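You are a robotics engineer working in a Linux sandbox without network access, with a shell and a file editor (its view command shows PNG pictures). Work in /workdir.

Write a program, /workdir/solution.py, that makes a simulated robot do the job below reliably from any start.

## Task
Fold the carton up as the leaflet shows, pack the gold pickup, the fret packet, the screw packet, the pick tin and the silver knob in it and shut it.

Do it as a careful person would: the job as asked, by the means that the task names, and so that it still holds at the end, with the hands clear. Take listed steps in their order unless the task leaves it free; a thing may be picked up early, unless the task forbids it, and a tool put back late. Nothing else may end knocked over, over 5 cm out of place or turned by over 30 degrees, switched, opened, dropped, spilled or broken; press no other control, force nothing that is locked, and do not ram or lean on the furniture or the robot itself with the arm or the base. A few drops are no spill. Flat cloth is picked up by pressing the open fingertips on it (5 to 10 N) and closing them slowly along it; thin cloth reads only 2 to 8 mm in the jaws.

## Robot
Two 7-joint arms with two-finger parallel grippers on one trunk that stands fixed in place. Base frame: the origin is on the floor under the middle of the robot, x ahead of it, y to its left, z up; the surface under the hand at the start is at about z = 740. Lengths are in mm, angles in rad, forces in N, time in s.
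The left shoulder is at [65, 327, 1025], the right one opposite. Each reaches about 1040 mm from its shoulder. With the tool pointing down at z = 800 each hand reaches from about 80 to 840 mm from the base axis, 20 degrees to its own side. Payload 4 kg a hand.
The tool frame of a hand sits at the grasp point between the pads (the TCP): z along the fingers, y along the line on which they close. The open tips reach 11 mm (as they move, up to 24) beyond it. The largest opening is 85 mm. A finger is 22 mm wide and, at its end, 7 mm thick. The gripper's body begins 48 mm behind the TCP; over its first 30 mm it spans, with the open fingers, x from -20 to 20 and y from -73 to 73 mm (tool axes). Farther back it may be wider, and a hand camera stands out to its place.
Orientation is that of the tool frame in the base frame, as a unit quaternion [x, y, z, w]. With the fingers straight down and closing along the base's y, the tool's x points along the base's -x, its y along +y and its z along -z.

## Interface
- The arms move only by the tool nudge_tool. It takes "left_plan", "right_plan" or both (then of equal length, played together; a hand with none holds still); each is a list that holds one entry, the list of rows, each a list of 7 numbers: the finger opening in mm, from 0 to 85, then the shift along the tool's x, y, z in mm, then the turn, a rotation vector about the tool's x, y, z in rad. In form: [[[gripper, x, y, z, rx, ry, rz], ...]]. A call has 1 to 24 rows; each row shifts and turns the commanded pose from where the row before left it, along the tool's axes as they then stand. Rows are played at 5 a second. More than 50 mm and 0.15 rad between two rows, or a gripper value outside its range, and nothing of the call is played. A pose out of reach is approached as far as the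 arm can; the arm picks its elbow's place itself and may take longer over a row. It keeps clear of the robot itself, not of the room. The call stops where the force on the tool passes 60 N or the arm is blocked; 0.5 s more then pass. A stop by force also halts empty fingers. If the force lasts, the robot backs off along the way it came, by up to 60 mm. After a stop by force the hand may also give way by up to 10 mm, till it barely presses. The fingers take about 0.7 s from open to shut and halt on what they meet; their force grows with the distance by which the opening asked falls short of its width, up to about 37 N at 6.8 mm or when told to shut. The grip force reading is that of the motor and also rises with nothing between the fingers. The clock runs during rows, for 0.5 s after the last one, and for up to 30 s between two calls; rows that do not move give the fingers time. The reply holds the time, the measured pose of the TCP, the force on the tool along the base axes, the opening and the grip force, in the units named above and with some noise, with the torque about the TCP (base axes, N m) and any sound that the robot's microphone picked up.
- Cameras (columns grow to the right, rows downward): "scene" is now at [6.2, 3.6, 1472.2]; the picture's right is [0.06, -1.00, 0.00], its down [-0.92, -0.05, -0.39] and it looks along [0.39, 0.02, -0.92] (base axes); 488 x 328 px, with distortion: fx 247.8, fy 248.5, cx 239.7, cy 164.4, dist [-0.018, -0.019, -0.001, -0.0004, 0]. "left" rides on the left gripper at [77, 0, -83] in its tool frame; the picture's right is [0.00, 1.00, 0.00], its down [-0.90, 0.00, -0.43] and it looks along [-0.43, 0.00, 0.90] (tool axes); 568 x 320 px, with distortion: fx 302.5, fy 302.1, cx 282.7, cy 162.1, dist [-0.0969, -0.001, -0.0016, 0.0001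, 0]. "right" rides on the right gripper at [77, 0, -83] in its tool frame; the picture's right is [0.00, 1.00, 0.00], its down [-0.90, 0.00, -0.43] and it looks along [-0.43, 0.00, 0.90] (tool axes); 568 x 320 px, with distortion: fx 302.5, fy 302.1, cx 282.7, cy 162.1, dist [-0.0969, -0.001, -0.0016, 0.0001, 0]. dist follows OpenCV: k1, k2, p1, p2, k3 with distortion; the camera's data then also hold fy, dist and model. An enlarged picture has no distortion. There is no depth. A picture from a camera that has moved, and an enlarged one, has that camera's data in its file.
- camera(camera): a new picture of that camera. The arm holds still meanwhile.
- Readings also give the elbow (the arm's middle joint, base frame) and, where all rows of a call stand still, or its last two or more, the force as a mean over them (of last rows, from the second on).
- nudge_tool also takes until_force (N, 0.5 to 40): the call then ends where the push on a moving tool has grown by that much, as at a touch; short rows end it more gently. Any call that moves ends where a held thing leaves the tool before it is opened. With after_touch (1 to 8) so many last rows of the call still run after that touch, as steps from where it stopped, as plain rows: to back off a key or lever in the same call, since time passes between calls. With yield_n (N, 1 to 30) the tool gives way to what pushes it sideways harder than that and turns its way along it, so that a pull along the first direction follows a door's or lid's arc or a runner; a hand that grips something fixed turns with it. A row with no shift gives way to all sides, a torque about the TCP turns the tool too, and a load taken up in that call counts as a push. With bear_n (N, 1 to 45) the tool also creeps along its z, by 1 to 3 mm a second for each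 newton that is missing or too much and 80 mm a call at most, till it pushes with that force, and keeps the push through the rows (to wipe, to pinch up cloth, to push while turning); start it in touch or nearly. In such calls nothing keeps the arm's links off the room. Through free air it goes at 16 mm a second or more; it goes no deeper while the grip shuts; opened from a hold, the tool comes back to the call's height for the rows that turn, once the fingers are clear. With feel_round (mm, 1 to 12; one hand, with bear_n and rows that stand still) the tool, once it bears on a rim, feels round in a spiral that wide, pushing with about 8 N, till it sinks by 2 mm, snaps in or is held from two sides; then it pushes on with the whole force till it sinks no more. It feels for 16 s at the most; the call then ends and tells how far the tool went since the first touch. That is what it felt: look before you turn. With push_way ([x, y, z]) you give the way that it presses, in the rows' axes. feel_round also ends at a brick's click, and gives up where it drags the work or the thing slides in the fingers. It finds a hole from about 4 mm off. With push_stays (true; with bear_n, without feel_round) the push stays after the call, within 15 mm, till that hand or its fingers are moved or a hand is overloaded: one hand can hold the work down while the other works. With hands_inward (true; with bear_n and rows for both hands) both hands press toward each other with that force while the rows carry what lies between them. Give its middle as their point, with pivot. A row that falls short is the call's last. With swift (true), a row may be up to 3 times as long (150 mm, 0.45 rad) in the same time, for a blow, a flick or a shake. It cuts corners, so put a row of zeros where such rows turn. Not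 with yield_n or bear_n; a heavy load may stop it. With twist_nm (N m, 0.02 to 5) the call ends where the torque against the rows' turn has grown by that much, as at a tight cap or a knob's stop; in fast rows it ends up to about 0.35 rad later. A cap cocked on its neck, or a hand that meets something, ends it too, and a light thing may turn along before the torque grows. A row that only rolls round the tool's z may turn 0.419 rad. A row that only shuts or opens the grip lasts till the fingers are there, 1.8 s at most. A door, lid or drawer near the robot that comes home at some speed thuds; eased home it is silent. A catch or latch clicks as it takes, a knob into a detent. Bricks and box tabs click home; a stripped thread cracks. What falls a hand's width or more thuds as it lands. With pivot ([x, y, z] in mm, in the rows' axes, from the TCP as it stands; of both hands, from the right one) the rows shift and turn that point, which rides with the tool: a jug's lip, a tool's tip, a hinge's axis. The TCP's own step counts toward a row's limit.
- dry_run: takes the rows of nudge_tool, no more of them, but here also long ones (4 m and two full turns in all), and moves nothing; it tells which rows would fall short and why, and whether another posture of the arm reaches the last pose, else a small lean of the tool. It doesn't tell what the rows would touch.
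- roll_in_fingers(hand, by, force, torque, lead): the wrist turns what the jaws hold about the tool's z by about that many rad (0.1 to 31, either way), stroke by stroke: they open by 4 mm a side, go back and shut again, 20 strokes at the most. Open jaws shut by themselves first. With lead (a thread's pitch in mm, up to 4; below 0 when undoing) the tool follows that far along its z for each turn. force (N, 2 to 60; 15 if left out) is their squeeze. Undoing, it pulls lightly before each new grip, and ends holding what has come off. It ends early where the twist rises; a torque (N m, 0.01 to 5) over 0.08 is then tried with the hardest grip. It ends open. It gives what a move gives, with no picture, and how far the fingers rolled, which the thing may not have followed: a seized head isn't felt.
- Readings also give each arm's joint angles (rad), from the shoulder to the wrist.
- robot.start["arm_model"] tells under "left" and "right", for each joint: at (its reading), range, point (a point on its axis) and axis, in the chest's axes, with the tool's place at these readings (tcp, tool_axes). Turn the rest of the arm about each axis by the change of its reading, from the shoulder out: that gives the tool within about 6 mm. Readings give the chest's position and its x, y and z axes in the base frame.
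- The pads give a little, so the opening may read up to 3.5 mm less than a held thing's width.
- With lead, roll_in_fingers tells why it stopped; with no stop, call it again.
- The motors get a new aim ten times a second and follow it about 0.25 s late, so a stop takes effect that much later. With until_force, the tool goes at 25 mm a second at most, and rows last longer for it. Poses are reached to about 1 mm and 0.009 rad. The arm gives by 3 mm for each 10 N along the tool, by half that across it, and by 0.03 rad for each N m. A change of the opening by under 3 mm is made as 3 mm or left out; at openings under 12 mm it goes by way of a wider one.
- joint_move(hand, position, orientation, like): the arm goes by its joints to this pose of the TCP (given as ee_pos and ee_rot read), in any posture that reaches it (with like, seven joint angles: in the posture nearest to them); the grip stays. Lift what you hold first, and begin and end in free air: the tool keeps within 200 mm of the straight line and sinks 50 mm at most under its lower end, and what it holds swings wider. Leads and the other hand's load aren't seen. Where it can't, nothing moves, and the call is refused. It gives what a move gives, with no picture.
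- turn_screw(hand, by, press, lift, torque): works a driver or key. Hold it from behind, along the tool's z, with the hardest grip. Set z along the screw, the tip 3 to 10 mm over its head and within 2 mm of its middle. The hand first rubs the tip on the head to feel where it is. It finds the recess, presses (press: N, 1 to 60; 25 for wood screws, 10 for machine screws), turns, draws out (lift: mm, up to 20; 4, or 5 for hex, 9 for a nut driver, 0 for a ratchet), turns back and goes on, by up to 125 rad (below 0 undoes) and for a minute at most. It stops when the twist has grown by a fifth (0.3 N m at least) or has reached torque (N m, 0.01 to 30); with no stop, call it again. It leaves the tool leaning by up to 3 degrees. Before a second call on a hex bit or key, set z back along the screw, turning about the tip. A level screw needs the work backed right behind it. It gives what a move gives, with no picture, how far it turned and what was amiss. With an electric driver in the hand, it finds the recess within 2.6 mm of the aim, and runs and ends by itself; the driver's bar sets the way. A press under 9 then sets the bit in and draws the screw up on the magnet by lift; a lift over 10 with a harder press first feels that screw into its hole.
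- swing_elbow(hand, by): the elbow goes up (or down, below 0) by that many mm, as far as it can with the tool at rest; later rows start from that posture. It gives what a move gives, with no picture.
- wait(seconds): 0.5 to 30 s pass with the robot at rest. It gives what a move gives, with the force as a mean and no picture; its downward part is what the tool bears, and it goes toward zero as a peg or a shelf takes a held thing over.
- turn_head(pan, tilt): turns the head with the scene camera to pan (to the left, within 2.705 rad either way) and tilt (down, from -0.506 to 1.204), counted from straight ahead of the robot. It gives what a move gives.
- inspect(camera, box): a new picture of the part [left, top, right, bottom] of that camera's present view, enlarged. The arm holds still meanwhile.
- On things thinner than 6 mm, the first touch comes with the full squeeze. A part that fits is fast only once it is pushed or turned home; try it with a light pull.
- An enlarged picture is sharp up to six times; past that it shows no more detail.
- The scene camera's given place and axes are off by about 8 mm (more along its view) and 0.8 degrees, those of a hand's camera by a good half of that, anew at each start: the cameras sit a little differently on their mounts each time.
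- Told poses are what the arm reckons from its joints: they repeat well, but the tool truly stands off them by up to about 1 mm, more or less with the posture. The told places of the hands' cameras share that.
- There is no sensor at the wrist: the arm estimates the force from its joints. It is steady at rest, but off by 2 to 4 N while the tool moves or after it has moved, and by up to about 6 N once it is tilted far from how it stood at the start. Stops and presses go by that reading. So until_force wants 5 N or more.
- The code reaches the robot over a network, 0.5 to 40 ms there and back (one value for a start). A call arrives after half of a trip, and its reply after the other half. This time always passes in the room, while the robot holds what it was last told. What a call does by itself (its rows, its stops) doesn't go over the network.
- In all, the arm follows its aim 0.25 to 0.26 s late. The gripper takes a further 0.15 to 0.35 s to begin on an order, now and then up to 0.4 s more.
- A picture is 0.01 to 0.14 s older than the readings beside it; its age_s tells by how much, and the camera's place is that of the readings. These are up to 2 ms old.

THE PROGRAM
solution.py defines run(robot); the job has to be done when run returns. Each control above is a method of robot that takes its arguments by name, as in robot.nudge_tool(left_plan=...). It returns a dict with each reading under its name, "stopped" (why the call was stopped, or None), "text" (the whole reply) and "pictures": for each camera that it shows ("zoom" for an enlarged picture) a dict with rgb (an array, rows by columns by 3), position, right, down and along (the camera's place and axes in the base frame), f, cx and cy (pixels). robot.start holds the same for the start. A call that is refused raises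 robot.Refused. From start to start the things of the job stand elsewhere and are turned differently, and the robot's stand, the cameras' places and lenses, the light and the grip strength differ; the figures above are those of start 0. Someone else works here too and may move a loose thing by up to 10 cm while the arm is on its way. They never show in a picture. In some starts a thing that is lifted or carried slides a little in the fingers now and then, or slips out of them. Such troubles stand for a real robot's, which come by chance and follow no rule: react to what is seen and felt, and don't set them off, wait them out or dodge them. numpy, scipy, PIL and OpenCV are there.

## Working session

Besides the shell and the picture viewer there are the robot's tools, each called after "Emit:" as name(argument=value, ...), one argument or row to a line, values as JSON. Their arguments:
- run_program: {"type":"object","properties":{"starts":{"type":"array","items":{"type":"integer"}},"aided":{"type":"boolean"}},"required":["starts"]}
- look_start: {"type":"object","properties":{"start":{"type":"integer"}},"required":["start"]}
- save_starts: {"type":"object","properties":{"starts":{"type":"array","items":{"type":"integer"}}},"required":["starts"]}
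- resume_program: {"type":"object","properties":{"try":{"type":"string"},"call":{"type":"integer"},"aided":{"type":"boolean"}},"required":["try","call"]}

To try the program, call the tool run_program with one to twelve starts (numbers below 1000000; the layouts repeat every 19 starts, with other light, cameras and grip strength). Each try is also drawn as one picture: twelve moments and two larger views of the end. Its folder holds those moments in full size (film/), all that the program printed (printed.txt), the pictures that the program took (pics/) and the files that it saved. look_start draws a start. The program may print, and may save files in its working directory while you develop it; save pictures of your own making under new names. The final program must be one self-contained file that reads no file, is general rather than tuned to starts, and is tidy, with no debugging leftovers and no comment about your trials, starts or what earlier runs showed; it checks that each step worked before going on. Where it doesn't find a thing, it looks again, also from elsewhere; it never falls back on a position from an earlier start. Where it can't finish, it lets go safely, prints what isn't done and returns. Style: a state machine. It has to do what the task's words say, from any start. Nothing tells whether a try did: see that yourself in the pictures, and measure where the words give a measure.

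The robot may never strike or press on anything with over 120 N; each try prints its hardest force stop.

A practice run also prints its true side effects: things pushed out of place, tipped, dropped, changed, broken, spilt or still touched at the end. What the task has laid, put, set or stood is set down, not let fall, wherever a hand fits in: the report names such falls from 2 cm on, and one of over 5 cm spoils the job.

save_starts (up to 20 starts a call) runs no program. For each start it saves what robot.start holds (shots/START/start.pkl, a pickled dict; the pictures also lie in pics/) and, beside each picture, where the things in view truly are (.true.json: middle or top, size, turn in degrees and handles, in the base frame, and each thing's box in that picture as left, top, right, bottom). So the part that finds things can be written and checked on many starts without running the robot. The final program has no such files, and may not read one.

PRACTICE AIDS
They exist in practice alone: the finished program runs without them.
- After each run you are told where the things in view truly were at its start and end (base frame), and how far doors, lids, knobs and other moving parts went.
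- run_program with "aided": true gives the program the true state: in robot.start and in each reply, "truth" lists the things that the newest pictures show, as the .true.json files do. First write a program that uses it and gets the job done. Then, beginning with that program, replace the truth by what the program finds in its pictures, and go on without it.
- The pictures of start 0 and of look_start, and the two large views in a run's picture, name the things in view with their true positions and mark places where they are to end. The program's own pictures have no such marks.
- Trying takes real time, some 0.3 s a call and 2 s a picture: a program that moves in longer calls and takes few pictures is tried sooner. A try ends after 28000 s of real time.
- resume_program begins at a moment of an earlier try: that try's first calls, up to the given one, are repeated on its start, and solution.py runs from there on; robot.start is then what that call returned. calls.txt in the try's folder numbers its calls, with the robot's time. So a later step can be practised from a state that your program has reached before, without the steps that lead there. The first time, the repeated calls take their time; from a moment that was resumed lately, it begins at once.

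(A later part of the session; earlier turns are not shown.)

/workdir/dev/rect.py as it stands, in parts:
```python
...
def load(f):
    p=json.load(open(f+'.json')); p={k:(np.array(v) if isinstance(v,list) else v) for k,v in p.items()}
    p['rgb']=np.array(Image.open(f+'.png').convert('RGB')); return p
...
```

```bash
cd /workdir; cat dev/paths.py
```

```text
def lift_path(C, hinge, out, w, end, roll=0, press=8.0, g=40):
    """the pad of one open finger takes a flat panel by its edge and swings it up"""
    h, u = np.array(hinge, float), np.array(out, float)
    at = lambda d, z, lean=6: C.pose([*(h + d * u), z], lean=lean * u, roll=roll, g=g, pad=u)
    r, q = w - press, w - 9
    start = [at(w + 6, 30), at(w + 6, 5), at(w + 6, -1.5), at(w + 6, -1.5), at(w + 1, -1.5), at(w - 2, -1.5)] + [at(r, -1.5)] * 3
    quick = [at(r * cos(a), (r + 3) * sin(a)) for a in (17, 33, 50)]
    rest = [at(q * cos(a) + 1.4, 1.4 + q * sin(a), lean) for a, lean in ((62, 12), (end, 18))]
    return start + quick + rest + [at(q * cos(end) + 20, w + 20, 18)]
def fold_path(C, hinge, out, r, angles, roll=0, lean=30):
    """closed fingers push a raised panel over from behind"""
    h, u = np.array([*hinge, 1.4]), np.array([*out, 0.0]); z = np.array([0, 0, 1.0]); way = []
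    for a in angles:
        d, n = u * cos(a) + z * sin(a), u * sin(a) - z * cos(a)
        way.append(C.poke(h + r * d + 1.4 * n, n, lean * u[:2], roll))
    return way
def ear_path(C, sx, sy, angles, r=44, z=12):
    out = []
    for a in angles:
        d = np.array([-sx * sin(a), sy * cos(a)]); n = np.array([sx * cos(a), sy * sin(a)])
        c = np.array([sx * 101.5, sy * 65.8]) + r * d + n * (1.4 + 12 * abs(n[0]) + 11 * abs(n[1]))
        out.append(C.pose([*c, z], lean=(0, sy * np.interp(a, [0, 90], [0, 10]))))
    return out
def inner_wall(wall, top, r):
    """(y, z) of a point on the outer face of the inner wall, and that face's normal, at these crease angles"""
    d = lambda a: np.array([-cos(a), sin(a)])
    n = d(wall + 2 * top - 90)
    return np.array([-69.1, 1.4]) + 47 * d(wall) + 6.9 * d(wall + top) + r * d(wall + 2 * top) + 1.4 * n, n
def front_flick(C, X, roll, press=11):
    at = lambda y, z, lean=6: C.pose([X, y, z], lean=(0, -lean), roll=roll, g=40, pad=(0, -1))
    e = -167.3; r = 98.2 - press
    pre = [at(e - 6, 30), at(e - 6, 5), at(e - 6, -1.5), at(e - 6, -1.5), at(e - 1, -1.5), at(e + 2, -1.5)] + [at(e + press, -1.5)] * 2
    return pre, [at(-69.1 - (r - d) * cos(a), (r + 3 - d) * sin(a)) for a, d in ((10, 0), (26, 2), (43, 5), (60, 8))]
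def front_lift(C, X, roll):
    at = lambda y, z, lean: C.pose([X, y, z], lean=(0, -lean), roll=roll, g=40, pad=(0, -1))
    way = [at(-135, 100, 15), at(-180, 70, 20), at(-180, 4, 20), at(-156, 4, 20)]
    return way + [at(*inner_wall(a, b, q)[0], l) for a, b, q, l in ((10, 5, 32, 20), (20, 10, 32, 20), (30, 14, 32, 20), (42, 19, 32, 20), (54, 23, 32, 22), (66, 28, 32, 26), (78, 33, 32, 30), (90, 38, 32, 30), (90, 45, 32, 30))]
def roll_path(C, X, roll):
    """the back finger rolls the inner wall over while the front finger keeps the front wall upright"""
    at = lambda y, z, lam, g: C.pose([X, y, z], lean=(0, -lam), roll=roll, g=g, pad=(0, 1))
    out = [at(-135, 110, 25, 50), at(-135, 66, 25, 50)]
    for a, b, lam in ((46, 18, 25), (58, 23, 25), (70, 28, 25), (80, 32, 25), (90, 37, 25), (90, 45, 22), (90, 52, 18), (90, 60, 12), (90, 68, 6), (90, 75, 0), (90, 81, 0)):
        p, n = inner_wall(a, b, 32 if b < 50 else 35)
        y, z = p + n * 5.3 * max(0, -n @ [cos(lam), sin(lam)])
        out.append(at(y, z, lam, min(50, (y + 71) / cos(lam)) if b > 35 else 50))
    return out
def hold_pose(C, xy, lean, z, roll=0): return C.poke([*xy, 2.8 + z], [0, 0, 1], lean, roll)
def pin(g, C, hand, xy, lean, worker, depth=12, roll=0):
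    """one hand pins the card down while the other goes to hover over its work"""
    o = OTHER[hand]; H = lambda z: hold_pose(C, xy, lean, z, roll)
    up = lambda h: lifted(g.now(h), max(0, TABLE + 100 - g.cmd[h][0][2]))
    g.go(**{hand: [up(hand), H(75), H(12), H(-depth), H(-depth)], o: [up(o), lifted(worker, max(0, TABLE + 100 - worker[0][2]))]})
def drag(g, x, y, yaw):
    for i in range(6):
        C = g.carton(); d = np.array([x, y, yaw]) - [*C.c[:2], C.yaw]
        if np.hypot(*d[:2]) < 8 and abs(d[2]) < 3: return C
        d *= 1.25; m = np.hypot(*d[:2]) + abs(d[2]) * 1.6
        if m > 110: d *= 110 / m; m = 110
        def two(u, s, z):
            c = C.c[:2] + u * d[:2]; a = (u - 0.5) * d[2]
            return Frame(*c, -90 + a).pose([s * 90, 0, z], lean=(s * 8, 0))
        us = np.linspace(0, 1, int(m / 5) + 3)
        g.go(**{h: [two(0, SIGN[h], z) for z in (60, 12, -3, -3)] + [two(u, SIGN[h], -3) for u in us] + [two(1, SIGN[h], -3), two(1, SIGN[h], 60)] for h in HANDS})
    return g.carton()
def edge_paths(C, hinge, out, w, end, roll=0, press=10.0, g=36, leans=(18, 30)):
    """preload, flick and fold waypoints for a single flat panel, worked with the pad of one open finger"""
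    h, u = np.array(hinge, float), np.array(out, float)
    at = lambda d, z, lean=6.5: C.pose([*(h + d * u), z], lean=lean * u, roll=roll, g=g, pad=u)
    r, q = w - press, w - 10
    pre = [at(w + 6, 30), at(w + 6, 5), at(w + 6, -1.5), at(w + 6, -1.5), at(w + 1, -1.5), at(w - 2, -1.5)] + [at(r, -1.5)] * 2
    flick = [at(r * cos(a), (r + 4) * sin(a)) for a in (17, 36, 56)]
    under = [at(r * cos(56), w + 12, 10), at(w + 10, w + 5, leans[0]), at(w + 10, 4, leans[0]), at(q, 4, leans[0])]
    arc = lambda a: at(q * cos(a) + 1.4 * sin(a), 1.4 + q * sin(a) - 1.4 * cos(a), np.interp(a, [40, 100], leans))
    return pre, flick, under, arc
def crease(g, C, hand, hinge, out, w, end, hold, xy, lean, roll=0, leans=(18, 30), extra=0):
    o = OTHER[hand]
    pre, flick, under, arc = edge_paths(C, hinge, out, w, end, roll, leans=leans)
    pin(g, C, o, xy, lean, pre[0], depth=16); H = g.now(o)
    g.go(**{hand: pre, o: [H] * 5 + [(H[0] + C.V(*out, 0) * 5, H[1], 0)]}); e1 = C.R.T @ g.err(hand)
    g.do(hand, flick); e2 = C.R.T @ g.err(hand)
    g.do(hand, under[:2]); print("flick", e1, e2, g.angles())
    A = np.linspace(20, end, 11)
    g.do(hand, under[2:] + [arc(a) for a in A] + [lifted(arc(end), -extra)] * 2); print("fold", C.R.T @ g.force(hand), C.R.T @ g.err(hand), g.angles())
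    if hold: g.call("wait", seconds=hold)
    g.do(hand, [arc(a) for a in (end - 20, 130, 110, 90, 75)] + [lifted(arc(75), 60)]); print("free", g.angles())
def lid_point(b, c, r):
    """a point on the outer face of the lid and that face's normal, at these crease angles"""
    d = lambda a: np.array([0, cos(a), sin(a)])
    n = d(b + c - 90)
    return np.array([0, 69.1, 1.4]) + 47 * d(b) + r * d(b + c) + 1.4 * n, n
def lid_push(C, X, b, c, r, lean=(0, 0), sink=0):
    p, n = lid_point(b, c, r)
    if b + c < 90 - lean[1]:
        q = lid_point(b, c, 128.2)[0]; p = q - (128.2 - r) * np.array([0, sin(lean[1]), cos(lean[1])]); n = np.array([0, cos(lean[1]), -sin(lean[1])])
    return C.poke(p + [X, 0, 0] - sink * n, n, lean)
def on_lid(C, pose, b, c):
    """a pose given over the flat lid, carried along to these crease angles"""
    p, R = C.inv(pose[0]), C.R.T @ pose[1]
    for y, a in ((116.1, c), (69.1, b)):
        T = Rot.from_euler("x", a, degrees=True).as_matrix(); h = np.array([0, y, 1.4])
        p, R = h + T @ (p - h), T @ R
    return C.P(p), C.R @ R, pose[2]
def pin(g, C, hand, xy, lean, worker, depth=12, roll=0):
    """one hand pins the card down while the other goes to hover over its work"""
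    o = OTHER[hand]; H = lambda z: hold_pose(C, xy, lean, z, roll)
    high = lambda p: lifted(p, max(0, TABLE + 100 - p[0][2]))
    wide = lambda h, p: (high(p)[0] + C.V(SIGN[h] * max(0, 110 - SIGN[h] * C.inv(p[0])[0]), 0, 0), *p[1:])
    g.go(**{hand: [high(g.now(hand)), wide(hand, g.now(hand)), wide(hand, H(75)), H(75), H(12), H(-depth), H(-depth)],
            o: [high(g.now(o)), wide(o, g.now(o)), wide(o, worker), high(worker)]})
def crease(g, C, hand, hinge, out, w, end, hold, xy, lean, roll=0, leans=(18, 30), extra=0):
    o = OTHER[hand]
    pre, flick, under, arc = edge_paths(C, hinge, out, w, end, roll, leans=leans)
    pin(g, C, o, xy, lean, pre[0], depth=16); H = g.now(o)
    g.go(**{hand: pre, o: [H] * 5 + [(H[0] + C.V(*out, 0) * 5, H[1], 0)]}); e1 = C.R.T @ g.err(hand)
    g.do(hand, flick + under[:2]); print("flick", e1, g.angles())
    A = np.linspace(20, end, int(end / 15))
    g.do(hand, under[2:] + [arc(a) for a in A] + [lifted(arc(end), -extra)] * 2); print("fold", C.R.T @ g.force(hand), C.R.T @ g.err(hand), g.angles())
    if hold: g.call("wait", seconds=hold)
    back = [arc(a) for a in np.linspace(end, 0.5 * end - 5, 5)[1:]]
    away = (back[-1][0] + C.V(*out, 0) * 14, *back[-1][1:])
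    g.do(hand, back + [away, lifted(away, 60)]); print("free", g.angles())
def dirv(a): return np.array([0, cos(a), sin(a)])
def sweep(C, X, lam=20, roll=90):
    """closed fingers go under the lid's far end and swing lid and back wall up"""
    U = lambda p, l=lam: C.poke([X, p[1], max(p[2], 3)], [0, cos(l), -sin(l)], (0, l), roll)
    hinge = np.array([0, 69.1, 1.4])
    way = [U([0, 276, 60], 3), U([0, 274, 3], 8), U([0, 252, 3], 15)]
    way += [U(hinge + 174 * dirv(a) - 20 * dirv(90 - lam)) for a in (6, 14, 22, 30, 38, 46, 54, 62)]
    return way + [C.poke(lid_point(b, c, 108)[0] + [X, 0, 0], lid_point(b, c, 108)[1], (0, lam), roll) for b, c in ((62, 15), (70, 18), (78, 21), (86, 24))]
def flap_point(c, f, r):
    n = dirv(90 + c + f - 90)
    return np.array([0, 69.1, 48.4]) + 128.2 * dirv(90 + c) + r * dirv(90 + c + f) + 1.4 * n, n
def straddle(C, X, c, g=70, back=0.0):
    """one fingertip backs the back wall while the other holds the lid down"""
    rear = np.array([X, 70.5 + back, 35.0]); p, n = lid_point(90, c, 0)
    lam = 90 - c + np.degrees(np.arcsin((p - rear) @ n / g))
    return C.pose(rear, (0, lam), 90, g, pad=(0, 1))
def resync(g):
    for h in HANDS:
        if g.force(h)[2] > 4:
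            g.do(h, [lifted(g.now(h), 30), lifted(g.now(h), 40), lifted(g.now(h), 40)]); g.sync(h); print("resynced", h)
def touch(C, point, normal, lean=(0, 0), roll=0):
    """closed fingers whose leading tip edge lies on this point of a face"""
    R = C.R.T @ C.pose(point, lean, roll)[1]; n = unit(normal)
    s = lambda v: np.clip(n @ v / 0.1, -1, 1)
    return C.pose(np.asarray(point, float) + 11 * s(R[:, 0]) * R[:, 0] + 5.3 * s(R[:, 1]) * R[:, 1] * (abs(n @ R[:, 1]) > 0.3), lean, roll)
```

```bash
cd /workdir; for f in e11 e12 e18 e20 e21; do echo "#### $f"; cat dev/$f.py; done
```

```text
#### e11
def side(g, C, hand, end, hold):
    s = SIGN[hand]; o = OTHER[hand]
    way = lift_path(C, (s * 101.5, 15), (s, 0), 47.8, 78)
    pin(g, C, o, (s * 8, -15), (-s * 25, -6), way[0], depth=14)
    print("pin", g.force(o), g.err(o), g.err(hand))
    g.do(hand, way); print("lift", g.err(hand), g.err(o), g.angles())
    F = lambda A, r=37: fold_path(C, (s * 101.5, 15), (s, 0), r, A)
    g.do(hand, [lifted(F([25], 56)[0], 45)] * 2 + F([25], 56) + F([25, 40, 55, 70, 85, 100, 115, 130, end - 8, end, end, end]))
    print("fold", C.R.T @ g.force(hand), C.R.T @ g.err(hand), g.angles())
    g.call("wait", seconds=hold); print("held", C.R.T @ g.force(hand), g.angles())
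    g.do(hand, F([130, 110, 90, 70, 60]) + [lifted(F([60])[0], 60)]); print("free", g.angles())
def ear(g, C, hand, sy, end, hold=0):
    s = SIGN[hand]; o = OTHER[hand]
    way = ear_path(C, s, sy, [-45, *np.linspace(-25, end, 11), end])
    pin(g, C, o, (-s * 15, -sy * 28), (-s * 18, -sy * 10), way[0], depth=9)
    g.do(hand, way); print("ear", s, sy, end, C.R.T @ g.force(hand), C.R.T @ g.err(hand), g.err(o), g.angles())
    back = ear_path(C, s, sy, [end - 20, 110, 90, 70, 55])
    g.do(hand, back + [lifted(back[-1], 70)]); print("free", g.angles())
def run(robot):
    g = Rig(robot)
    C = drag(g, 450, 180, -90); print(C.c, C.yaw)
    side(g, C, "right", 152, 10)
    side(g, C, "left", 144, 28)
    C = g.carton(); print(C.c, C.yaw)
    ear(g, C, "left", 1, 140); ear(g, C, "left", -1, 150)
    ear(g, C, "right", 1, 155); ear(g, C, "right", -1, 160)
    g.go(**{h: [lifted(g.now(h), 80), C.pose([SIGN[h] * 220, 0, 170])] for h in HANDS})
    print(g.angles()); g.zoom(C.P(0, 0, 20), 55)
#### e12
def run(robot):
    g = Rig(robot); C = Frame(457.3, 182, -87.8)
    pre, up = front_flick(C, 20, -90); way = front_lift(C, 20, -90)
    pin(g, C, "left", (-3, 45), (-3, 30), pre[0], depth=16)
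    H = g.now("left")
    g.go(right=pre, left=[H] * 5 + [(H[0] + C.V(0, -8, 0), H[1], 0)]); print("pre", C.R.T @ g.err("right"), C.R.T @ g.force("left"))
    g.do("right", up); print("up", C.R.T @ g.err("right"), g.angles())
    g.go(right=way[:3], left=[H]); print("set", g.angles())
    g.do("right", way[3:7], step=20); print("lift", C.R.T @ g.err("right"), g.angles())
    g.do("right", way[7:]); print("over", C.R.T @ g.force("right"), g.err("right"), g.angles()); g.zoom(C.P(0, -40, 40), 55)
    C = g.carton(); R = roll_path(C, 20, -90)
    g.do("right", way[:-6:-1] + [lifted(way[-5], 40), R[0]]); print("free", g.angles())
    if g.truth["carton front wall"]["now"] < 20: return
    for a, b in ((1, 6), (6, 8), (8, 10), (10, 13)):
        g.do("right", [w for w in R[a:b] for _ in (0, 1)], step=12); print("roll", b, C.R.T @ g.force("right"), g.err("right"), g.r["right_gripper_width"], g.angles()); g.zoom(C.P(0, -40, 40), 55)
    P = lambda gg, z=14: C.pose([20, -65.6, z], roll=-90, g=gg)
    g.do("right", [P(14)] * 3 + [P(5)] * 5); print("pinch", C.R.T @ g.force("right"), g.r["right_gripper_width"], g.angles())
    g.do("right", [P(30)] * 4 + [P(30, 90)]); print("free", g.angles()); g.zoom(C.P(0, -40, 40), 55)
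#### e18
def ear(g, C, hand, sy, end, hold=0):
    s = SIGN[hand]; o = OTHER[hand]
    way = ear_path(C, s, sy, [*np.linspace(35, end, 9), end])
    pin(g, C, o, (-s * 15, -sy * 20), (-s * 18, -sy * 10), way[0], depth=9)
    g.do(hand, way)
    if hold: g.call("wait", seconds=hold)
    back = ear_path(C, s, sy, [end - 20, 110, 90, 70])
    g.do(hand, back + [lifted(back[-1], 70)]); print("ear", g.angles())
ITEMS = {"gold pickup": (37, 23, -54, 14), "fret packet": (30, 18, -2, 14), "pick tin": (44, 17, 52, 27), "screw packet": (36, 20, 52, -24), "silver knob": (19, 20, -40, -37)}
def pack(g, C, name):
    w, h, X, Y = ITEMS[name]; t = g.truth[name]
    yaw = t["yaw"] + (90 if t["size"][0] > t["size"][1] else 0) if "packet" in name or "pickup" in name else -90
    roll = (yaw + 90 - 30) % -180 + 30
    I = Frame(*t["centre"][:2], -90); G = lambda z, gg: I.pose([0, 0, z], roll=roll, g=gg)
    z = 4; o = min(85, w + 24)
    g.do("right", [lifted(g.now("right"), 40, o), G(110, o), G(40, o), G(z + 3, o), G(z + 3, o)] + [(*G(z, w)[:2], w - 8)] * 4); wd = g.r["right_gripper_width"]
    P = lambda zz, gg: (*C.pose([X, Y, zz], roll=0 if roll > -120 else -180, g=w)[:2], gg)
    g.do("right", [(*G(100, w)[:2], w - 8), P(100, w - 8), P(30, w - 8), P(z + 3.3, w - 8), P(z + 3.3, w - 8)]); print(name, roll, wd, g.r["right_gripper_width"], g.force("right"))
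    g.do("right", [P(z + 3.3, w + 8)] * 3 + [P(100, w + 8)])
def run(robot):
    g = Rig(robot); C = Frame(459, 181, -87.8)
    p, R = g.meas("left")
    g.go(left=[(p + [0, 0, 10], R, 0), (p + [0, 0, 90], R, 0)]); g.sync("left")
    g.go(left=[C.pose([-200, 50, 200])])
    P = lambda z, gg=0, y=-64, F=C: F.pose([0, y, z], roll=-90, g=gg)
    g.do("right", [P(80), P(60), P(60), P(46), P(40), P(40)])
    D = Frame(405, 180, -90)
    g.do("right", [P(70), P(70, 40), P(70, 40), P(25, 40, -65.6), P(25, 5, -65.6), P(25, 5, -65.6), P(25, 5, -65.6), P(25, 5, -65.6)])
    g.do("right", [P(25, 5, -65.6, D)], step=15); g.do("right", [P(25, 40, -65.6, D)] * 3 + [P(90, 40, -65.6, D)])
    C = g.carton(); print(g.angles())
    ear(g, C, "left", 1, 165, 5); ear(g, C, "right", 1, 165, 5)
    C = g.carton()
    crease(g, C, "left", (-97.2, 195), (-1, 0), 39.1, 165, 5, (5, 165), (25, -6))
    C = g.carton()
    crease(g, C, "right", (97.2, 195), (1, 0), 39.1, 165, 5, (-5, 165), (-25, -6))
    C = g.carton()
    crease(g, C, "left", (-30, 244.3), (0, 1), 39.2, 100, 0, (30, 150), (18, -20), roll=90, leans=(14, 14))
    C = g.carton(); S = sweep(C, -30)
    pin(g, C, "right", (45, -20), (15, -12), S[0], depth=10)
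    for a, b in ((0, 4), (4, 7), (7, 11), (11, 15)):
        g.do("left", S[a:b], step=25); print("sweep", b, C.R.T @ g.force("left"), g.angles())
    g.call("wait", seconds=3)
    g.do("left", S[:6:-1] + [C.pose([-90, 235, 90], (0, 8), 90), C.pose([-190, 225, 110], (0, 0), 90)])
    g.go(**{h: [lifted(g.now(h), 80 * (h == "right")), C.pose([SIGN[h] * 220, 50, 220], roll=90 * (h == "left"))] for h in HANDS})
    print(g.angles()); C = g.carton()
    for name in ITEMS: pack(g, C, name)
    g.go(right=[C.pose([220, 0, 170])]); print(g.angles()); g.zoom(C.P(0, 40, 20), 70)
#### e20
ITEMS = {"gold pickup": (37, 23, -54, 14), "fret packet": (30, 18, -2, 14), "pick tin": (44, 17, 52, 27), "screw packet": (36, 20, 52, -24), "silver knob": (19, 20, -40, -37)}
def pack(g, C, name):
    w, h, X, Y = ITEMS[name]; t = g.truth[name]
    yaw = t["yaw"] + (90 if t["size"][0] > t["size"][1] else 0) if "packet" in name or "pickup" in name else -90
    roll = (yaw + 90 - 30) % -180 + 30
    I = Frame(*t["centre"][:2], -90); G = lambda z, gg: I.pose([0, 0, z], roll=roll, g=gg)
    z = 4; o = min(85, w + 24)
    g.do("right", [lifted(g.now("right"), 40, o), G(110, o), G(40, o), G(z + 3, o), G(z + 3, o)] + [(*G(z, w)[:2], w - 8)] * 4); wd = g.r["right_gripper_width"]
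    P = lambda zz, gg: (*C.pose([X, Y, zz], roll=0 if roll > -120 else -180, g=w)[:2], gg)
    g.do("right", [(*G(100, w)[:2], w - 8), P(100, w - 8), P(30, w - 8), P(z + 3.3, w - 8), P(z + 3.3, w - 8)]); print(name, roll, wd, g.r["right_gripper_width"], g.force("right"))
    g.do("right", [P(z + 3.3, w + 8)] * 3 + [P(100, w + 8)])

def raise_lid(g, C):
    W = lambda gg, up=0: lifted(C.pose([-97.2, 185, 13], lean=(0, 25), g=gg), up)
    pin(g, C, "right", (45, -20), (15, -12), W(30, 50), depth=12)
    g.do("left", [W(30, 50), W(30), W(30)] + [W(0)] * 3 + [on_lid(C, W(0), b, 0) for b in (8, 16, 24, 32, 40, 48, 55, 62)]); print("pinch", C.R.T @ g.force("left"), g.angles())
    g.call("wait", seconds=2)
    g.do("left", [on_lid(C, W(30), 62, 0)] * 3 + [on_lid(C, W(30, 60), 62, 0)]); print("free", g.angles())
    S = sweep(C, -30, 22, 0)
    g.do("left", [C.pose([-100, 200, 190]), C.pose([-60, 290, 150], (0, 2)), C.pose([-30, 292, 25], (0, 10))] + S[4:7], step=40); print("sweep", C.R.T @ g.force("left"), g.angles())
    for a, b in ((7, 11), (11, 15)):
        g.do("left", S[a:b], step=25); print("sweep", b, C.R.T @ g.force("left"), g.angles())
    g.call("wait", seconds=3)
    g.do("left", S[:6:-1] + [C.pose([-90, 235, 90], (0, 8)), C.pose([-190, 225, 110])])
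    g.go(**{h: [lifted(g.now(h), 80 * (h == "right")), C.pose([SIGN[h] * 220, 50, 220], roll=90 * (h == "left"))] for h in HANDS})
    print(g.angles())
def shut(g, C):
    L = lambda b, c, r=105, lam=20, roll=90, X=-20: C.poke(lid_point(b, c, r)[0] + [X, 0, 0], lid_point(b, c, r)[1], (0, lam), roll)
    stop = lambda z, y=-70.8: C.poke([0, y, z], [0, -1, 0], (12, -12))
    S = sweep(C, -20, 24, 90)
    g.go(left=[C.pose([-190, 235, 110], (0, 8), 90), C.pose([-20, 240, 90], (0, 15), 90), S[7]], right=[stop(120, -80), stop(20, -76), stop(15)])
    g.do("left", S[8:11] + [L(62, 12, 105, 25), L(75, 16, 105, 25), L(88, 22, 105, 28), L(90, 33, 105, 30), L(90, 43, 105, 30)], step=25); print("push", g.angles())
    C = g.carton()
    B = lambda c, f, r=24, off=0: C.poke(flap_point(c, f, r)[0] + off * flap_point(c, f, r)[1], flap_point(c, f, r)[1], (8, -14))
    g.do("right", [stop(20, -85), stop(150, -105)])
    g.do("left", [L(90, 52, 105, 32, 90), L(90, 60, 105, 35, 90)], step=20); print("down", g.angles())
    g.do("right", [B(60, 45, 24, 20), B(60, 50), B(60, 60)], step=20); print("take", C.R.T @ g.force("right"), g.angles())
    S = lambda c, back=0: straddle(C, 0, c, 70, back)
    off = lambda p, d: (p[0] - d * p[1][:, 2], *p[1:])
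    g.do("left", [off(g.now("left"), 30), off(S(60, 10), 30), off(S(60, 10), 30), off(S(60, 10), 30)]); print("left off", g.angles())
    g.do("left", [S(60, 8), S(60)], step=15); print("straddle", C.R.T @ g.force("left"), g.angles())
    g.do("right", [B(60, f) for f in (70, 80, 90, 98, 105)]); print("bend", C.R.T @ g.force("right"), C.R.T @ g.force("left"), g.angles())
    cs = (64, 68, 72, 75, 77)
    g.go(right=[B(c, np.interp(c, [60, 77], [105, 106]), 22) for c in cs], left=[S(c) for c in cs]); print("in", C.R.T @ g.force("right"), C.R.T @ g.force("left"), g.angles())
    g.zoom(C.P(0, 0, 40), 60)
    g.go(left=[S(80)], right=[B(77, 106, 20, 4)]); print("deeper", g.angles())
    T = lambda z, y=-42: C.poke([0, y, z], [0, 0, 1], (8, -14))
    g.do("right", [B(77, 106, 20, 25), T(110, -90)]); print("right off", g.angles())
    g.do("left", [S(83), S(87), S(90), S(92), S(92)]); print("shut", C.R.T @ g.force("left"), g.angles())
    g.do("left", [S(88, 6), off(S(88, 6), 60), C.pose([-200, 90, 200], roll=90)]); print("left off", g.angles())
    g.do("right", [T(100), T(60), T(45), T(45)]); print("press", C.R.T @ g.force("right"), g.angles())
    g.do("right", [T(110)])
    g.go(**{h: [C.pose([SIGN[h] * 220, 0, 220], roll=90 * (h == "left"))] for h in HANDS})
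    print(g.angles()); g.zoom(C.P(0, 0, 40), 60)
    g.call("wait", seconds=20); print(g.angles())

def run(robot):
    g = Rig(robot); resync(g)
    raise_lid(g, g.carton()); C = g.carton()
    for name in ITEMS: pack(g, C, name)
    g.go(right=[C.pose([220, 0, 170])]); print(g.angles())
    shut(g, g.carton())
#### e21
def shut(g, C):
    L = lambda b, c, r=105, lam=20, roll=90, X=-20: C.poke(lid_point(b, c, r)[0] + [X, 0, 0], lid_point(b, c, r)[1], (0, lam), roll)
    stop = lambda z, y=-70.8: C.poke([0, y, z], [0, -1, 0], (12, -12))
    S = sweep(C, -20, 24, 90)
    g.go(left=[C.pose([-190, 235, 110], (0, 8), 90), C.pose([-20, 240, 90], (0, 15), 90), S[7]], right=[stop(120, -80), stop(20, -76), stop(15)])
    g.do("left", S[8:11] + [L(62, 12, 105, 25), L(75, 16, 105, 25), L(88, 22, 105, 28), L(90, 33, 105, 30), L(90, 43, 105, 30)], step=25); print("push", g.angles())
    C = g.carton()
    E = lambda y, z: touch(C, [0, y, z], [0, -1, 0], (0, -10))
    B = lambda c, f, r=27, off=0, dy=0: E(*(flap_point(c, f, r)[0] + off * flap_point(c, f, r)[1] + [0, dy, 0])[1:])
    g.do("right", [stop(20, -85), stop(150, -105)])
    g.do("left", [L(90, 52, 105, 32, 90), L(90, 60, 105, 35, 90)], step=20); print("down", g.angles())
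    g.do("right", [B(60, 45, 27, 20), B(60, 50), B(60, 62)], step=20); print("take", C.R.T @ g.force("right"), g.angles())
    S = lambda c, back=0: straddle(C, 0, c, 70, back)
    off = lambda p, d: (p[0] - d * p[1][:, 2], *p[1:])
    g.do("left", [off(g.now("left"), 30), off(S(60, 10), 30), off(S(60, 10), 30), off(S(60, 10), 30), S(60, 8), S(60, 4), S(60)]); print("straddle", C.R.T @ g.force("left"), g.angles())
    fs = (70, 80, 90, 98, 106); dy = lambda f: (f - 60) / 46 * 4
    g.go(right=[B(60, f, dy=dy(f)) for f in fs], left=[S(60, -dy(f) * 0.7) for f in fs]); print("bend", C.R.T @ g.force("right"), C.R.T @ g.force("left"), g.angles())
    cs = (64, 68, 71, 74)
    g.go(right=[B(c, 106, dy=4) for c in cs], left=[S(c, -3) for c in cs]); print("in", C.R.T @ g.force("right"), C.R.T @ g.force("left"), g.angles())
    g.go(left=[S(78, -3), S(82, -3), S(82, -3)], right=[E(-51, 55), E(-53, 54), E(-53, 54)]); print("deeper", C.R.T @ g.force("right"), C.R.T @ g.force("left"), g.angles())
    T = lambda z, y=-42: C.poke([0, y, z], [0, 0, 1], (8, -14))
    g.go(right=[E(-62, 57), E(-80, 60), T(110, -90)], left=[S(82, 0)]); print("right off", g.angles())
    g.do("left", [S(85), S(88), S(91), S(94), S(94)]); print("shut", C.R.T @ g.force("left"), g.angles())
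    for _ in range(2): g.do("left", [S(86, 6), off(S(86, 6), 60), C.pose([-200, 90, 200], roll=90)][_:])
    print("left off", g.angles())
    g.do("right", [T(100), T(60), T(45), T(45)]); print("press", C.R.T @ g.force("right"), g.angles())
    g.do("right", [T(110)])
    g.go(**{h: [C.pose([SIGN[h] * 220, 0, 220], roll=90 * (h == "left"))] for h in HANDS})
    print(g.angles()); g.zoom(C.P(0, 0, 40), 60)
    g.call("wait", seconds=15); print(g.angles())
def run(robot):
    g = Rig(robot)
    shut(g, g.carton())
```

```bash
cd /workdir; for f in mock kin clear rect top mont; do echo "#### $f"; cat dev/$f.py; done
```

```text
#### mock
"""kinematic stand-in for the robot: checks reach, hand-hand clearance and row limits"""
import sys, pickle, numpy as np
sys.path.insert(0,'/workdir/dev')
import kin, clear as K
from scipy.spatial import cKDTree
from scipy.spatial.transform import Rotation as Rot
import traceback
class Refused(Exception): pass
class Mock:
    Refused=Refused
    def __init__(s, carton, poses=None, angles=None, limit=14, start=14):
        S=pickle.load(open(f'/workdir/shots/{start}/start.pkl','rb')); s.S=S
        import json,glob; s.things=[t for t in json.load(open(glob.glob(f'/workdir/shots/{start}/pics/*scene.true.json')[0]))['things'] if 'carton' not in t['name']]
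        s.t=0; s.n=0; s.carton=carton; s.limit=limit
        s.pose={h:(np.array(S[h+'_ee_pos'],float),Rot.from_quat(S[h+'_ee_rot']).as_matrix(),85.) for h in('left','right')}
        if poses: s.pose.update(poses)
        s.q={h:kin.ik(h,*s.pose[h][:2],it=200)[0] for h in s.pose}
        s.start=dict(S); s.start.update(s.reply())
    def reply(s):
        r={'t':s.t,'stopped':None,'text':'','pictures':{}}
        for h,(p,R,g) in s.pose.items():
            r.update({h+'_ee_pos':list(p),h+'_ee_rot':list(Rot.from_matrix(R).as_quat()),h+'_gripper_width':g,h+'_ft_force':[0,0,0],h+'_grip_force':0,h+'_joint angles':list(s.q[h])})
        r['truth']=[{'name':'carton','centre':[*s.carton[:2],741],'yaw':s.carton[2]},{'name':'carton back wall','now':50,'pivot':[s.carton[0]-69.1*np.sin(np.radians(s.carton[2])),s.carton[1]+69.1*np.cos(np.radians(s.carton[2])),741]},{'name':'carton front wall','now':50,'pivot':[s.carton[0]+69.1*np.sin(np.radians(s.carton[2])),s.carton[1]-69.1*np.cos(np.radians(s.carton[2])),741]}]
        r['truth']+=s.things
        return r
    def where(s): return ' < '.join(f'{f.name}:{f.lineno}' for f in traceback.extract_stack()[::-1] if f.name not in('where','nudge_tool','call','go','do','<module>','joint_move'))[:70]
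    def nudge_tool(s,left_plan=None,right_plan=None,**kw):
        s.n+=1; plans={h:p[0] for h,p in(('left',left_plan),('right',right_plan)) if p}
        n=len(next(iter(plans.values()))); assert n<=24 and all(len(p)==n for p in plans.values())
        worst=(1e9,0); msgs={}
        for i in range(n):
            for h,rows in plans.items():
                g,*d=rows[i]; p,R,_=s.pose[h]; k=3 if kw.get('swift') else 1
                assert 0<=g<=85 and np.linalg.norm(d[:3])<=50*k and np.linalg.norm(d[3:])<=0.15*k+1e-9,(rows[i],s.where())
                s.pose[h]=(p+R@d[:3],R@Rot.from_rotvec(d[3:]).as_matrix(),g)
                q,e,a,pt=kin.ik(h,*s.pose[h][:2],s.q[h],it=12)
                if e>1 or a>0.5: q,e,a,pt=kin.ik(h,*s.pose[h][:2],q,it=60)
                s.q[h]=q
                if e>1.5 or a>1: msgs[h]=f'{h} REACH row {i+1} {e:.0f}mm {a:.0f}deg q={np.degrees(q).round()}'
                w=s.pose[h][0]-s.pose[h][1][:,2]*309
                if np.hypot(*w[:2])<200: msgs[h+'t']=f'{h} TRUNK row {i+1} wrist {w.round()}'
                z=K.pts(s.pose[h])[-len(K.BODY):,2].min()
                if z<752: msgs[h+'z']=f'{h} LOW body row {i+1} {z:.0f}'
            if np.linalg.norm(s.pose['left'][0]-s.pose['right'][0])<420:
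                worst=min(worst,(K.hands(s.pose['left'],s.pose['right']),i+1))
        if worst[0]<s.limit: msgs['h']=f'HANDS {worst[0]:.0f}mm row {worst[1]}/{n}'
        if msgs: print(f'!! call {s.n} [{s.where()}]',*msgs.values())
        s.t+=n*0.2+0.5
        return s.reply()
    def camera(s,camera):
        s.n+=1; r=s.reply(); r['pictures']={camera:s.S['pictures'][camera]}; return r
    def inspect(s,camera,box): s.n+=1; return s.reply()
    def wait(s,seconds): s.n+=1; s.t+=seconds; return s.reply()
    def turn_head(s,pan,tilt): s.n+=1; return s.reply()
    def joint_move(s,hand,position,orientation,like=None):
        s.n+=1; s.t+=3; s.pose[hand]=(np.array(position,float),Rot.from_quat(orientation).as_matrix(),s.pose[hand][2])
        s.q[hand]=kin.ik(hand,*s.pose[hand][:2],like,it=200)[0]; return s.reply()
if __name__=='__main__':
    import io, contextlib
    ns={}; exec(compile(open('/workdir/solution.py').read(),'solution.py','exec'),ns)
    c=[float(a) for a in sys.argv[1:4]]; C=ns['Frame'](*c)
    m=Mock(c,{'left':C.pose([-220,100,170]),'right':C.pose([220,100,170])},limit=float(sys.argv[4]) if len(sys.argv)>4 else 14)
    ns['print']=lambda *a,**k:None
    ns['run'](m); print('t',m.t,'calls',m.n)
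#### kin
import pickle, numpy as np
from scipy.spatial.transform import Rotation as Rot
S=pickle.load(open('/workdir/shots/14/start.pkl','rb'))
M=S['arm_model']; CH=np.array([0,0,1025.])
def fk(h,q):
    m=M[h]; R=np.eye(3); t=np.zeros(3); ax=[]; pt=[]
    for a,p,q0,qi in zip(m['axis'],m['point'],m['at'],q):
        a=np.array(a); p=np.array(p); ax.append(R@a); pt.append(R@p+t+CH)
        Ri=Rot.from_rotvec(a/np.linalg.norm(a)*(qi-q0)).as_matrix()
        t=R@(p-Ri@p)+t; R=R@Ri
    return R@np.array(m['tcp'])+t+CH, R@np.array(m['tool_axes']).T, np.array(ax), np.array(pt)
LIM=np.array(M['left']['range'])
Q0=np.array([-0.3,0.5,-0.8,1.5,0.35,1.3,2.55])
def ik(h,p,R,q=None,it=80,mid=0.02):
    q=np.array(Q0 if q is None else q,float)
    for _ in range(it):
        P,Q,ax,pt=fk(h,q)
        e=np.r_[(p-P)/300,Rot.from_matrix(R@Q.T).as_rotvec()]
        J=np.vstack([np.cross(ax,P-pt).T/300,ax.T])
        Ji=J.T@np.linalg.inv(J@J.T+1e-3*np.eye(6))
        u=(q-LIM.mean(1))/(LIM[:,1]-LIM[:,0])*2
        n=-mid*np.sign(u)*np.clip(abs(u)-0.85,0,1)*20
        d=Ji@e+(np.eye(7)-Ji@J)@n
        d*=min(1,0.3/max(abs(d).max(),1e-9))
        q=np.clip(q+d,LIM[:,0],LIM[:,1])
    P,Q,ax,pt=fk(h,q)
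    return q,np.linalg.norm(p-P),np.degrees(Rot.from_matrix(R@Q.T).magnitude()),pt
if __name__=='__main__':
    np.set_printoptions(precision=0,suppress=True,linewidth=200)
    D=np.diag([-1.,1,-1])
    for h,p in (('left',[450,300,790]),('left',[730,180,770]),('left',[260,180,770]),('left',[450,150,790]),('right',[450,0,790]),('right',[260,180,770]),('right',[650,30,770]),('right',[500,-200,770])):
        for sg in (1,-1):
            q=None; out=[]
            for a in range(0,361,10):
                q,e,r,pt=ik(h,np.array(p,float),Rot.from_euler('z',sg*a,degrees=True).as_matrix()@D,q,it=30)
                if a==0: q00=q; el=pt[3]
                if e>1 or r>0.5: break
            print(h,p,'roll to',sg*(a-10),np.degrees(q00),el,np.degrees(q))
#### clear
import numpy as np, cv2
from scipy.spatial import cKDTree
from scipy.spatial.transform import Rotation as Rot
def reach(g): return float(np.interp(g,[0,20,40,60,85],[24.4,24.7,23.0,19.4,11.2]))
def box(x0,x1,y0,y1,z0,z1,s=5):
    a=[np.linspace(u,v,max(2,int((v-u)/s)+1)) for u,v in((x0,x1),(y0,y1),(z0,z1))]
    G=np.stack(np.meshgrid(*a,indexing='ij'),-1); m=np.ones(G.shape[:3],bool); m[1:-1,1:-1,1:-1]=False
    return G[m]
def cyl(r,z0,z1,s=8):
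    t,z=np.meshgrid(np.linspace(0,2*np.pi,int(2*np.pi*r/s)),np.arange(z0,z1+1,s)); return np.c_[r*np.cos(t).ravel(),r*np.sin(t).ravel(),z.ravel()]
BODY=np.vstack([box(-20,20,-20,20,-83,-50),box(-30,30,-42,42,-105,-75),cyl(37.5,-150,-105),box(-56,-33,-20,20,-123,-85),box(62,97,-18,18,-117,-84),box(33,78,-50,50,-170,-137,8),cyl(46,-330,-150,12)])
_c={}
def grip(g):
    g=round(g)
    if g not in _c:
        t=reach(g); h=g/2
        f=[box(-11,11,h,h+5.3,t-6,t,3),box(-11,11,h,h+12.5,t-39,t-6,4)]
        pl=np.array([[h+12.5,t-39],[h+27,t-50],[62+11*g/85,-65+(t-24.4)*0.3],[42,-83]])
        for a,b in zip(pl[:-1],pl[1:]):
            for u in np.linspace(0,1,10):
                y,z=a+(b-a)*u; w=13 if z>-35 else 20
                f.append(np.array([[x,y,z] for x in np.linspace(-w,w,7)]))
        for u in np.linspace(0,1,8):
            y,z=np.array([h+6,t-39])*(1-u)+np.array([13,-55])*u; f.append(np.array([[x,y,z] for x in np.linspace(-19,19,7)]))
        f=np.vstack(f); _c[g]=np.vstack([f,f*[1,-1,1],BODY])
    return _c[g]
def pts(pose): p,R,g=pose; return grip(g)@R.T+p
def mir(P): return [(-x,y) for x,y in P]
EARF=[(104.5,-65.8),(147,-65.8),(147,-104),(138,-125),(104.5,-125)]; EARB=[(104.5,65.8),(147,65.8),(147,100),(137.5,120),(104.5,120)]
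SIDE=[(101.5,-65.8),(149.3,-65.8),(149.3,65.8),(101.5,65.8)]
WING=[(97.2,122.3),(105,124),(112,129),(121,138),(129,151),(136.3,165),(136.3,222.5),(97.2,238)]
def band(w0,y0,w1,y1): return [(-w0,y0),(w0,y0),(w1,y1),(-w1,y1)]
PAN={'B':(None,(0,0),(1,0),band(101.5,-69.1,101.5,69.1)),
 'RS':('B',(101.5,0),(1,0),SIDE),'LS':('B',(-101.5,0),(-1,0),mir(SIDE)),
 'RFE':('RS',(0,-65.8),(0,-1),EARF),'RBE':('RS',(0,65.8),(0,1),EARB),'LFE':('LS',(0,-65.8),(0,-1),mir(EARF)),'LBE':('LS',(0,65.8),(0,1),mir(EARB)),
 'FW':('B',(0,-69.1),(0,-1),band(103,-69.1,103,-116.1)),'WT':('FW',(0,-116.1),(0,-1),band(100,-116.1,100,-123)),'IW':('WT',(0,-123),(0,-1),band(99.5,-123,96.5,-167.3)),
 'BW':('B',(0,69.1),(0,1),band(101.5,69.1,101.5,116.1)),'L':('BW',(0,116.1),(0,1),band(97.2,116.1,97.2,244.3)),'LF':('L',(0,244.3),(0,1),band(93,244.3,81,283.5)),
 'RLW':('L',(97.2,0),(1,0),WING),'LLW':('L',(-97.2,0),(-1,0),mir(WING))}
def place(ang):
    T={}
    for n,(par,h,u,_) in PAN.items():
        if par is None: T[n]=(np.eye(3),np.zeros(3)); continue
        Rp,tp=T[par]; h=np.array([*h,1.4]); R=Rot.from_rotvec(np.cross([*u,0],[0,0,1])*np.radians(ang.get(n,0))).as_matrix()
        T[n]=(Rp@R,Rp@(h-R@h)+tp)
    return T
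def pdist(P,n,T):
    R,t=T[n]; Q=(P-t)@R; poly=np.array(PAN[n][3],float)
    if np.cross(np.r_[poly[1]-poly[0],0],np.r_[poly[2]-poly[1],0])[2]<0: poly=poly[::-1]
    d=np.full(len(Q),1e9); ins=np.ones(len(Q),bool)
    for a,b in zip(poly,np.roll(poly,-1,0)):
        e=b-a; w=Q[:,:2]-a; s=np.clip(w@e/(e@e),0,1); d=np.minimum(d,np.linalg.norm(w-s[:,None]*e,axis=1)); ins&=e[0]*w[:,1]-e[1]*w[:,0]>=0
    d[ins]=0
    return np.hypot(d,np.maximum(abs(Q[:,2]-1.4)-1.4,0)).min()
def panels(pose,ang,skip=()):
    P=pts(pose); T=place(ang); return {n:pdist(P,n,T) for n in PAN if n not in skip}
def hands(a,b): return cKDTree(pts(a)).query(pts(b))[0].min()
def draw(poses,ang,f='/workdir/tmp/a.png',s=1.3):
    T=place(ang); ims=[]
    for i,j,lo,hi in((0,2,-20,300),(1,2,-20,300),(0,1,-200,320)):
        im=np.full((int(520*s),int(560*s),3),255,np.uint8); m=lambda P:np.c_[(P[:,i]+(280 if i==0 else 240))*s,(hi-P[:,j])*s].astype(np.int32)
        for pose,c in zip(poses,[(255,0,0),(0,0,255),(0,150,0)]*9):
            for u in m(pts(pose)): cv2.circle(im,tuple(map(int,u)),1,c,-1)
        for n in PAN:
            R,t=T[n]; cv2.polylines(im,[m(np.c_[PAN[n][3],np.full(len(PAN[n][3]),1.4)]@R.T+t)],True,(0,0,0),1)
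        ims.append(im)
    cv2.imwrite(f,np.hstack(ims))
#### rect
import json,numpy as np,cv2
from PIL import Image
def load(f):
    p=json.load(open(f+'.json')); p={k:(np.array(v) if isinstance(v,list) else v) for k,v in p.items()}
    p['rgb']=np.array(Image.open(f+'.png').convert('RGB')); return p
def project(p,P):
    d=P-p['position']; z=d@p['along']; x=d@p['right']/z; y=d@p['down']/z
    if 'dist' in p:
        k1,k2,p1,p2,k3=p['dist']; r=x*x+y*y; k=1+r*(k1+r*(k2+r*k3))
        x,y=x*k+2*p1*x*y+p2*(r+2*x*x),y*k+p1*(r+2*y*y)+2*p2*x*y
        x=np.where(r>2,1e3,x)
    return np.stack([p['cx']+p['f']*x,p['cy']+p.get('fy',p['f'])*y],-1)
def rect(p,c,yaw,x0,x1,y0,y1,s=3,z=743):
    X,Y=np.meshgrid(np.arange(x0,x1,1/s),np.arange(y1,y0,-1/s)); a=np.radians(yaw)
    P=np.stack([c[0]+X*np.cos(a)-Y*np.sin(a),c[1]+X*np.sin(a)+Y*np.cos(a),0*X+z],-1)
    uv=project(p,P).astype(np.float32)
    return cv2.remap(p['rgb'],uv[...,0],uv[...,1],cv2.INTER_CUBIC)
def grid(im,x0,x1,y0,y1,s,st=20):
    im=im.copy(); o=im.copy()
    for x in range(int(np.ceil(x0/st))*st,x1,st):
        u=int((x-x0)*s); cv2.line(o,(u,0),(u,im.shape[0]),(0,0,255),1); cv2.putText(im,str(x),(u+1,10),0,0.35,(255,255,255)); cv2.putText(o,str(x),(u+1,10),0,0.35,(255,255,255))
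    for y in range(int(np.ceil(y0/st))*st,y1,st):
        v=int((y1-y)*s); cv2.line(o,(0,v),(im.shape[1],v),(0,0,255),1); cv2.putText(im,str(y),(0,v-1),0,0.35,(255,255,255)); cv2.putText(o,str(y),(0,v-1),0,0.35,(255,255,255))
    return cv2.addWeighted(im,0.7,o,0.3,0)
#### top
import sys,glob,json,pickle; sys.path.insert(0,'/workdir/dev')
import numpy as np,cv2
from rect import load,rect
import clear as K
ims=[]; s=0.5
for i in range(19):
    p=load(glob.glob(f'/workdir/shots/{i}/pics/*scene.png')[0][:-4])
    im=rect(p,(0,0),-90,-600,350,150,950,s,740)[...,::-1].copy()
    m=lambda x,y:(int((-y+600)*s),int((950-x)*s))
    for n,(_,_,_,poly) in K.PAN.items():
        cv2.polylines(im,[np.array([m(440+Y,170-X) for X,Y in poly])],True,(255,255,255),1)
    cv2.putText(im,str(i),(4,18),0,0.6,(0,255,255),2); ims.append(im)
ims.append(ims[0]*0)
cv2.imwrite('/workdir/tmp/all1.png',np.vstack([np.hstack(ims[k:k+4]) for k in range(0,20,4)]))
#### mont
import sys,glob
from PIL import Image, ImageDraw
def mont(fs,out,cols=3,scale=1.0):
    ims=[Image.open(f).convert('RGB') for f in fs]
    ims=[i.resize((int(i.width*scale),int(i.height*scale)),Image.LANCZOS) if scale!=1 else i for i in ims]
    w=max(i.width for i in ims); h=max(i.height for i in ims)
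    W=Image.new('RGB',(w*min(cols,len(ims)),h*((len(ims)+cols-1)//cols)))
    for k,(im,f) in enumerate(zip(ims,fs)):
        ImageDraw.Draw(im).text((3,3),f.split('/')[-1][:-4],fill=(255,255,0))
        W.paste(im,(k%cols*w,k//cols*h))
    W.save(out)
if __name__=='__main__':
    run=sys.argv[1]
    d=sorted(glob.glob('/workdir/runs/*'))[-1] if run=='last' else sorted(glob.glob(f'/workdir/runs/{run}*'))[-1]
    pats=sys.argv[2].split(',')
    fs=sorted(set(f for p in pats for f in glob.glob(f'{d}/pics/{p}.png')))
    cols=int(sys.argv[3]) if len(sys.argv)>3 else 3
    sc=float(sys.argv[4]) if len(sys.argv)>4 else 1
    if len(sys.argv)>5:
        a,b=sys.argv[5].split(':'); fs=fs[int(a) if a else None:int(b) if b else None]
    mont(fs,'/workdir/tmp/m.png',cols,sc); print(d,len(fs))
```

View /workdir/start0/pics/000_scene.png

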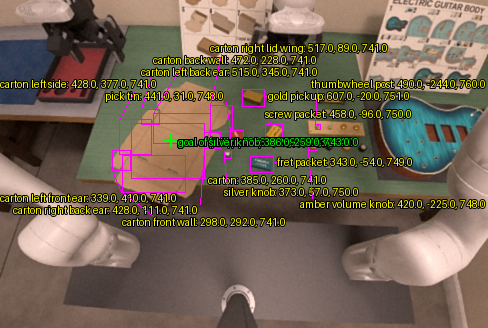

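```bash
cd /workdir; python dev/top.py; python -c "
from PIL import Image
print(Image.open('tmp/all1.png').size)"; ls shots/14 shots/14/pics; ls runs | tail -5; python - <<'E'
import json,glob
t=json.load(open(glob.glob('/workdir/shots/14/pics/*scene.true.json')[0]))
for x in t['things']: print(x)
E
```

```text
(1900, 2000)
shots/14:
pics
start.pkl

shots/14/pics:
000_left.json
000_left.png
000_left.true.json
000_right.json
000_right.png
000_right.true.json
000_scene.json
000_scene.png
000_scene.true.json
032_start14
033_start14
034_start14
035_start14
036_start14
{'name': 'carton', 'centre': [511.0, 166.0, 741.0], 'size': [203.0, 138.0, 3.0], 'yaw': -82.0, 'tilt': 0, 'foot_top_z': [740.0, 743.0], 'box': [166, 140, 223, 178]}
{'name': 'gold pickup', 'centre': [638.0, -194.0, 751.0], 'size': [37.0, 69.0, 23.0], 'yaw': -97.0, 'tilt': 0, 'foot_top_z': [740.0, 763.0], 'box': [282, 120, 292, 138]}
{'name': 'carton inside', 'top': [512.0, 167.0, 743.0], 'size': [176.0, 101.0], 'yaw': -82.0}
{'name': 'fret packet', 'centre': [576.0, -67.0, 749.0], 'size': [70.0, 30.0, 18.0], 'yaw': 77.0, 'tilt': 0, 'foot_top_z': [740.0, 758.0], 'box': [246, 136, 266, 148]}
{'name': 'screw packet', 'centre': [324.0, -63.0, 750.0], 'size': [50.0, 36.0, 20.0], 'yaw': -50.0, 'tilt': 0, 'foot_top_z': [740.0, 760.0], 'box': [249, 194, 268, 213]}
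{'name': 'pick tin', 'centre': [418.0, -87.0, 748.0], 'size': [44.0, 44.0, 17.0], 'yaw': 30.0, 'tilt': 0, 'foot_top_z': [740.0, 757.0], 'box': [257, 172, 270, 185]}
{'name': 'silver knob', 'centre': [441.0, -157.0, 750.0], 'size': [19.0, 19.0, 20.0], 'yaw': 164.0, 'tilt': 0, 'foot_top_z': [740.0, 760.0], 'box': [280, 169, 286, 175]}
{'name': 'carton left side', 'centre': [492.0, 290.0, 741.0], 'moves': 'turns', 'axis': [0.99, 0.14, 0.0], 'pivot': [496.0, 267.0, 741.0], 'now': 0.0, 'shut_open': [90.0, 0.0], 'box': [152, 148, 166, 180]}
{'name': 'carton front wall', 'centre': [419.0, 153.0, 741.0], 'moves': 'turns', 'axis': [-0.14, 0.99, 0.0], 'pivot': [442.0, 156.0, 741.0], 'now': -0.0, 'shut_open': [90.0, 0.0], 'box': [165, 171, 225, 191]}
{'name': 'carton back wall', 'centre': [602.0, 180.0, 741.0], 'moves': 'turns', 'axis': [0.14, -0.99, 0.0], 'pivot': [579.0, 176.0, 741.0], 'now': -0.0, 'shut_open': [90.0, 0.0], 'box': [166, 131, 218, 147]}
{'name': 'carton wall top', 'centre': [392.0, 149.0, 741.0], 'moves': 'turns', 'axis': [-0.14, 0.99, 0.0], 'pivot': [396.0, 150.0, 741.0], 'now': -0.0, 'shut_open': [90.0, 0.0], 'box': [167, 182, 224, 192]}
{'name': 'carton left front ear', 'centre': [399.0, 276.0, 741.0], 'handles': [[377.0, 264.0, 741.0]], 'moves': 'turns', 'axis': [-0.14, 0.99, 0.0], 'pivot': [427.0, 281.0, 741.0], 'now': -0.0, 'shut_open': [90.0, 0.0], 'box': [153, 178, 165, 195]}
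{'name': 'carton left back ear', 'centre': [584.0, 303.0, 741.0], 'handles': [[605.0, 297.0, 741.0]], 'moves': 'turns', 'axis': [0.14, -0.99, 0.0], 'pivot': [557.0, 300.0, 741.0], 'now': 0.0, 'shut_open': [90.0, 0.0], 'box': [154, 137, 165, 150]}
{'name': 'carton inner wall', 'centre': [366.0, 145.0, 741.0], 'handles': [[351.0, 143.0, 741.0]], 'moves': 'turns', 'axis': [-0.14, 0.99, 0.0], 'pivot': [389.0, 149.0, 741.0], 'now': 0.0, 'shut_open': [90.0, 0.0], 'box': [167, 184, 225, 205]}
{'name': 'carton right side', 'centre': [529.0, 43.0, 741.0], 'moves': 'turns', 'axis': [-0.99, -0.14, 0.0], 'pivot': [525.0, 66.0, 741.0], 'now': 0.0, 'shut_open': [90.0, 0.0], 'box': [218, 139, 236, 170]}
{'name': 'carton lid', 'centre': [689.0, 193.0, 741.0], 'moves': 'turns', 'axis': [0.14, -0.99, 0.0], 'pivot': [625.0, 183.0, 741.0], 'now': -0.0, 'shut_open': [90.0, 0.0], 'box': [167, 108, 217, 138]}
```

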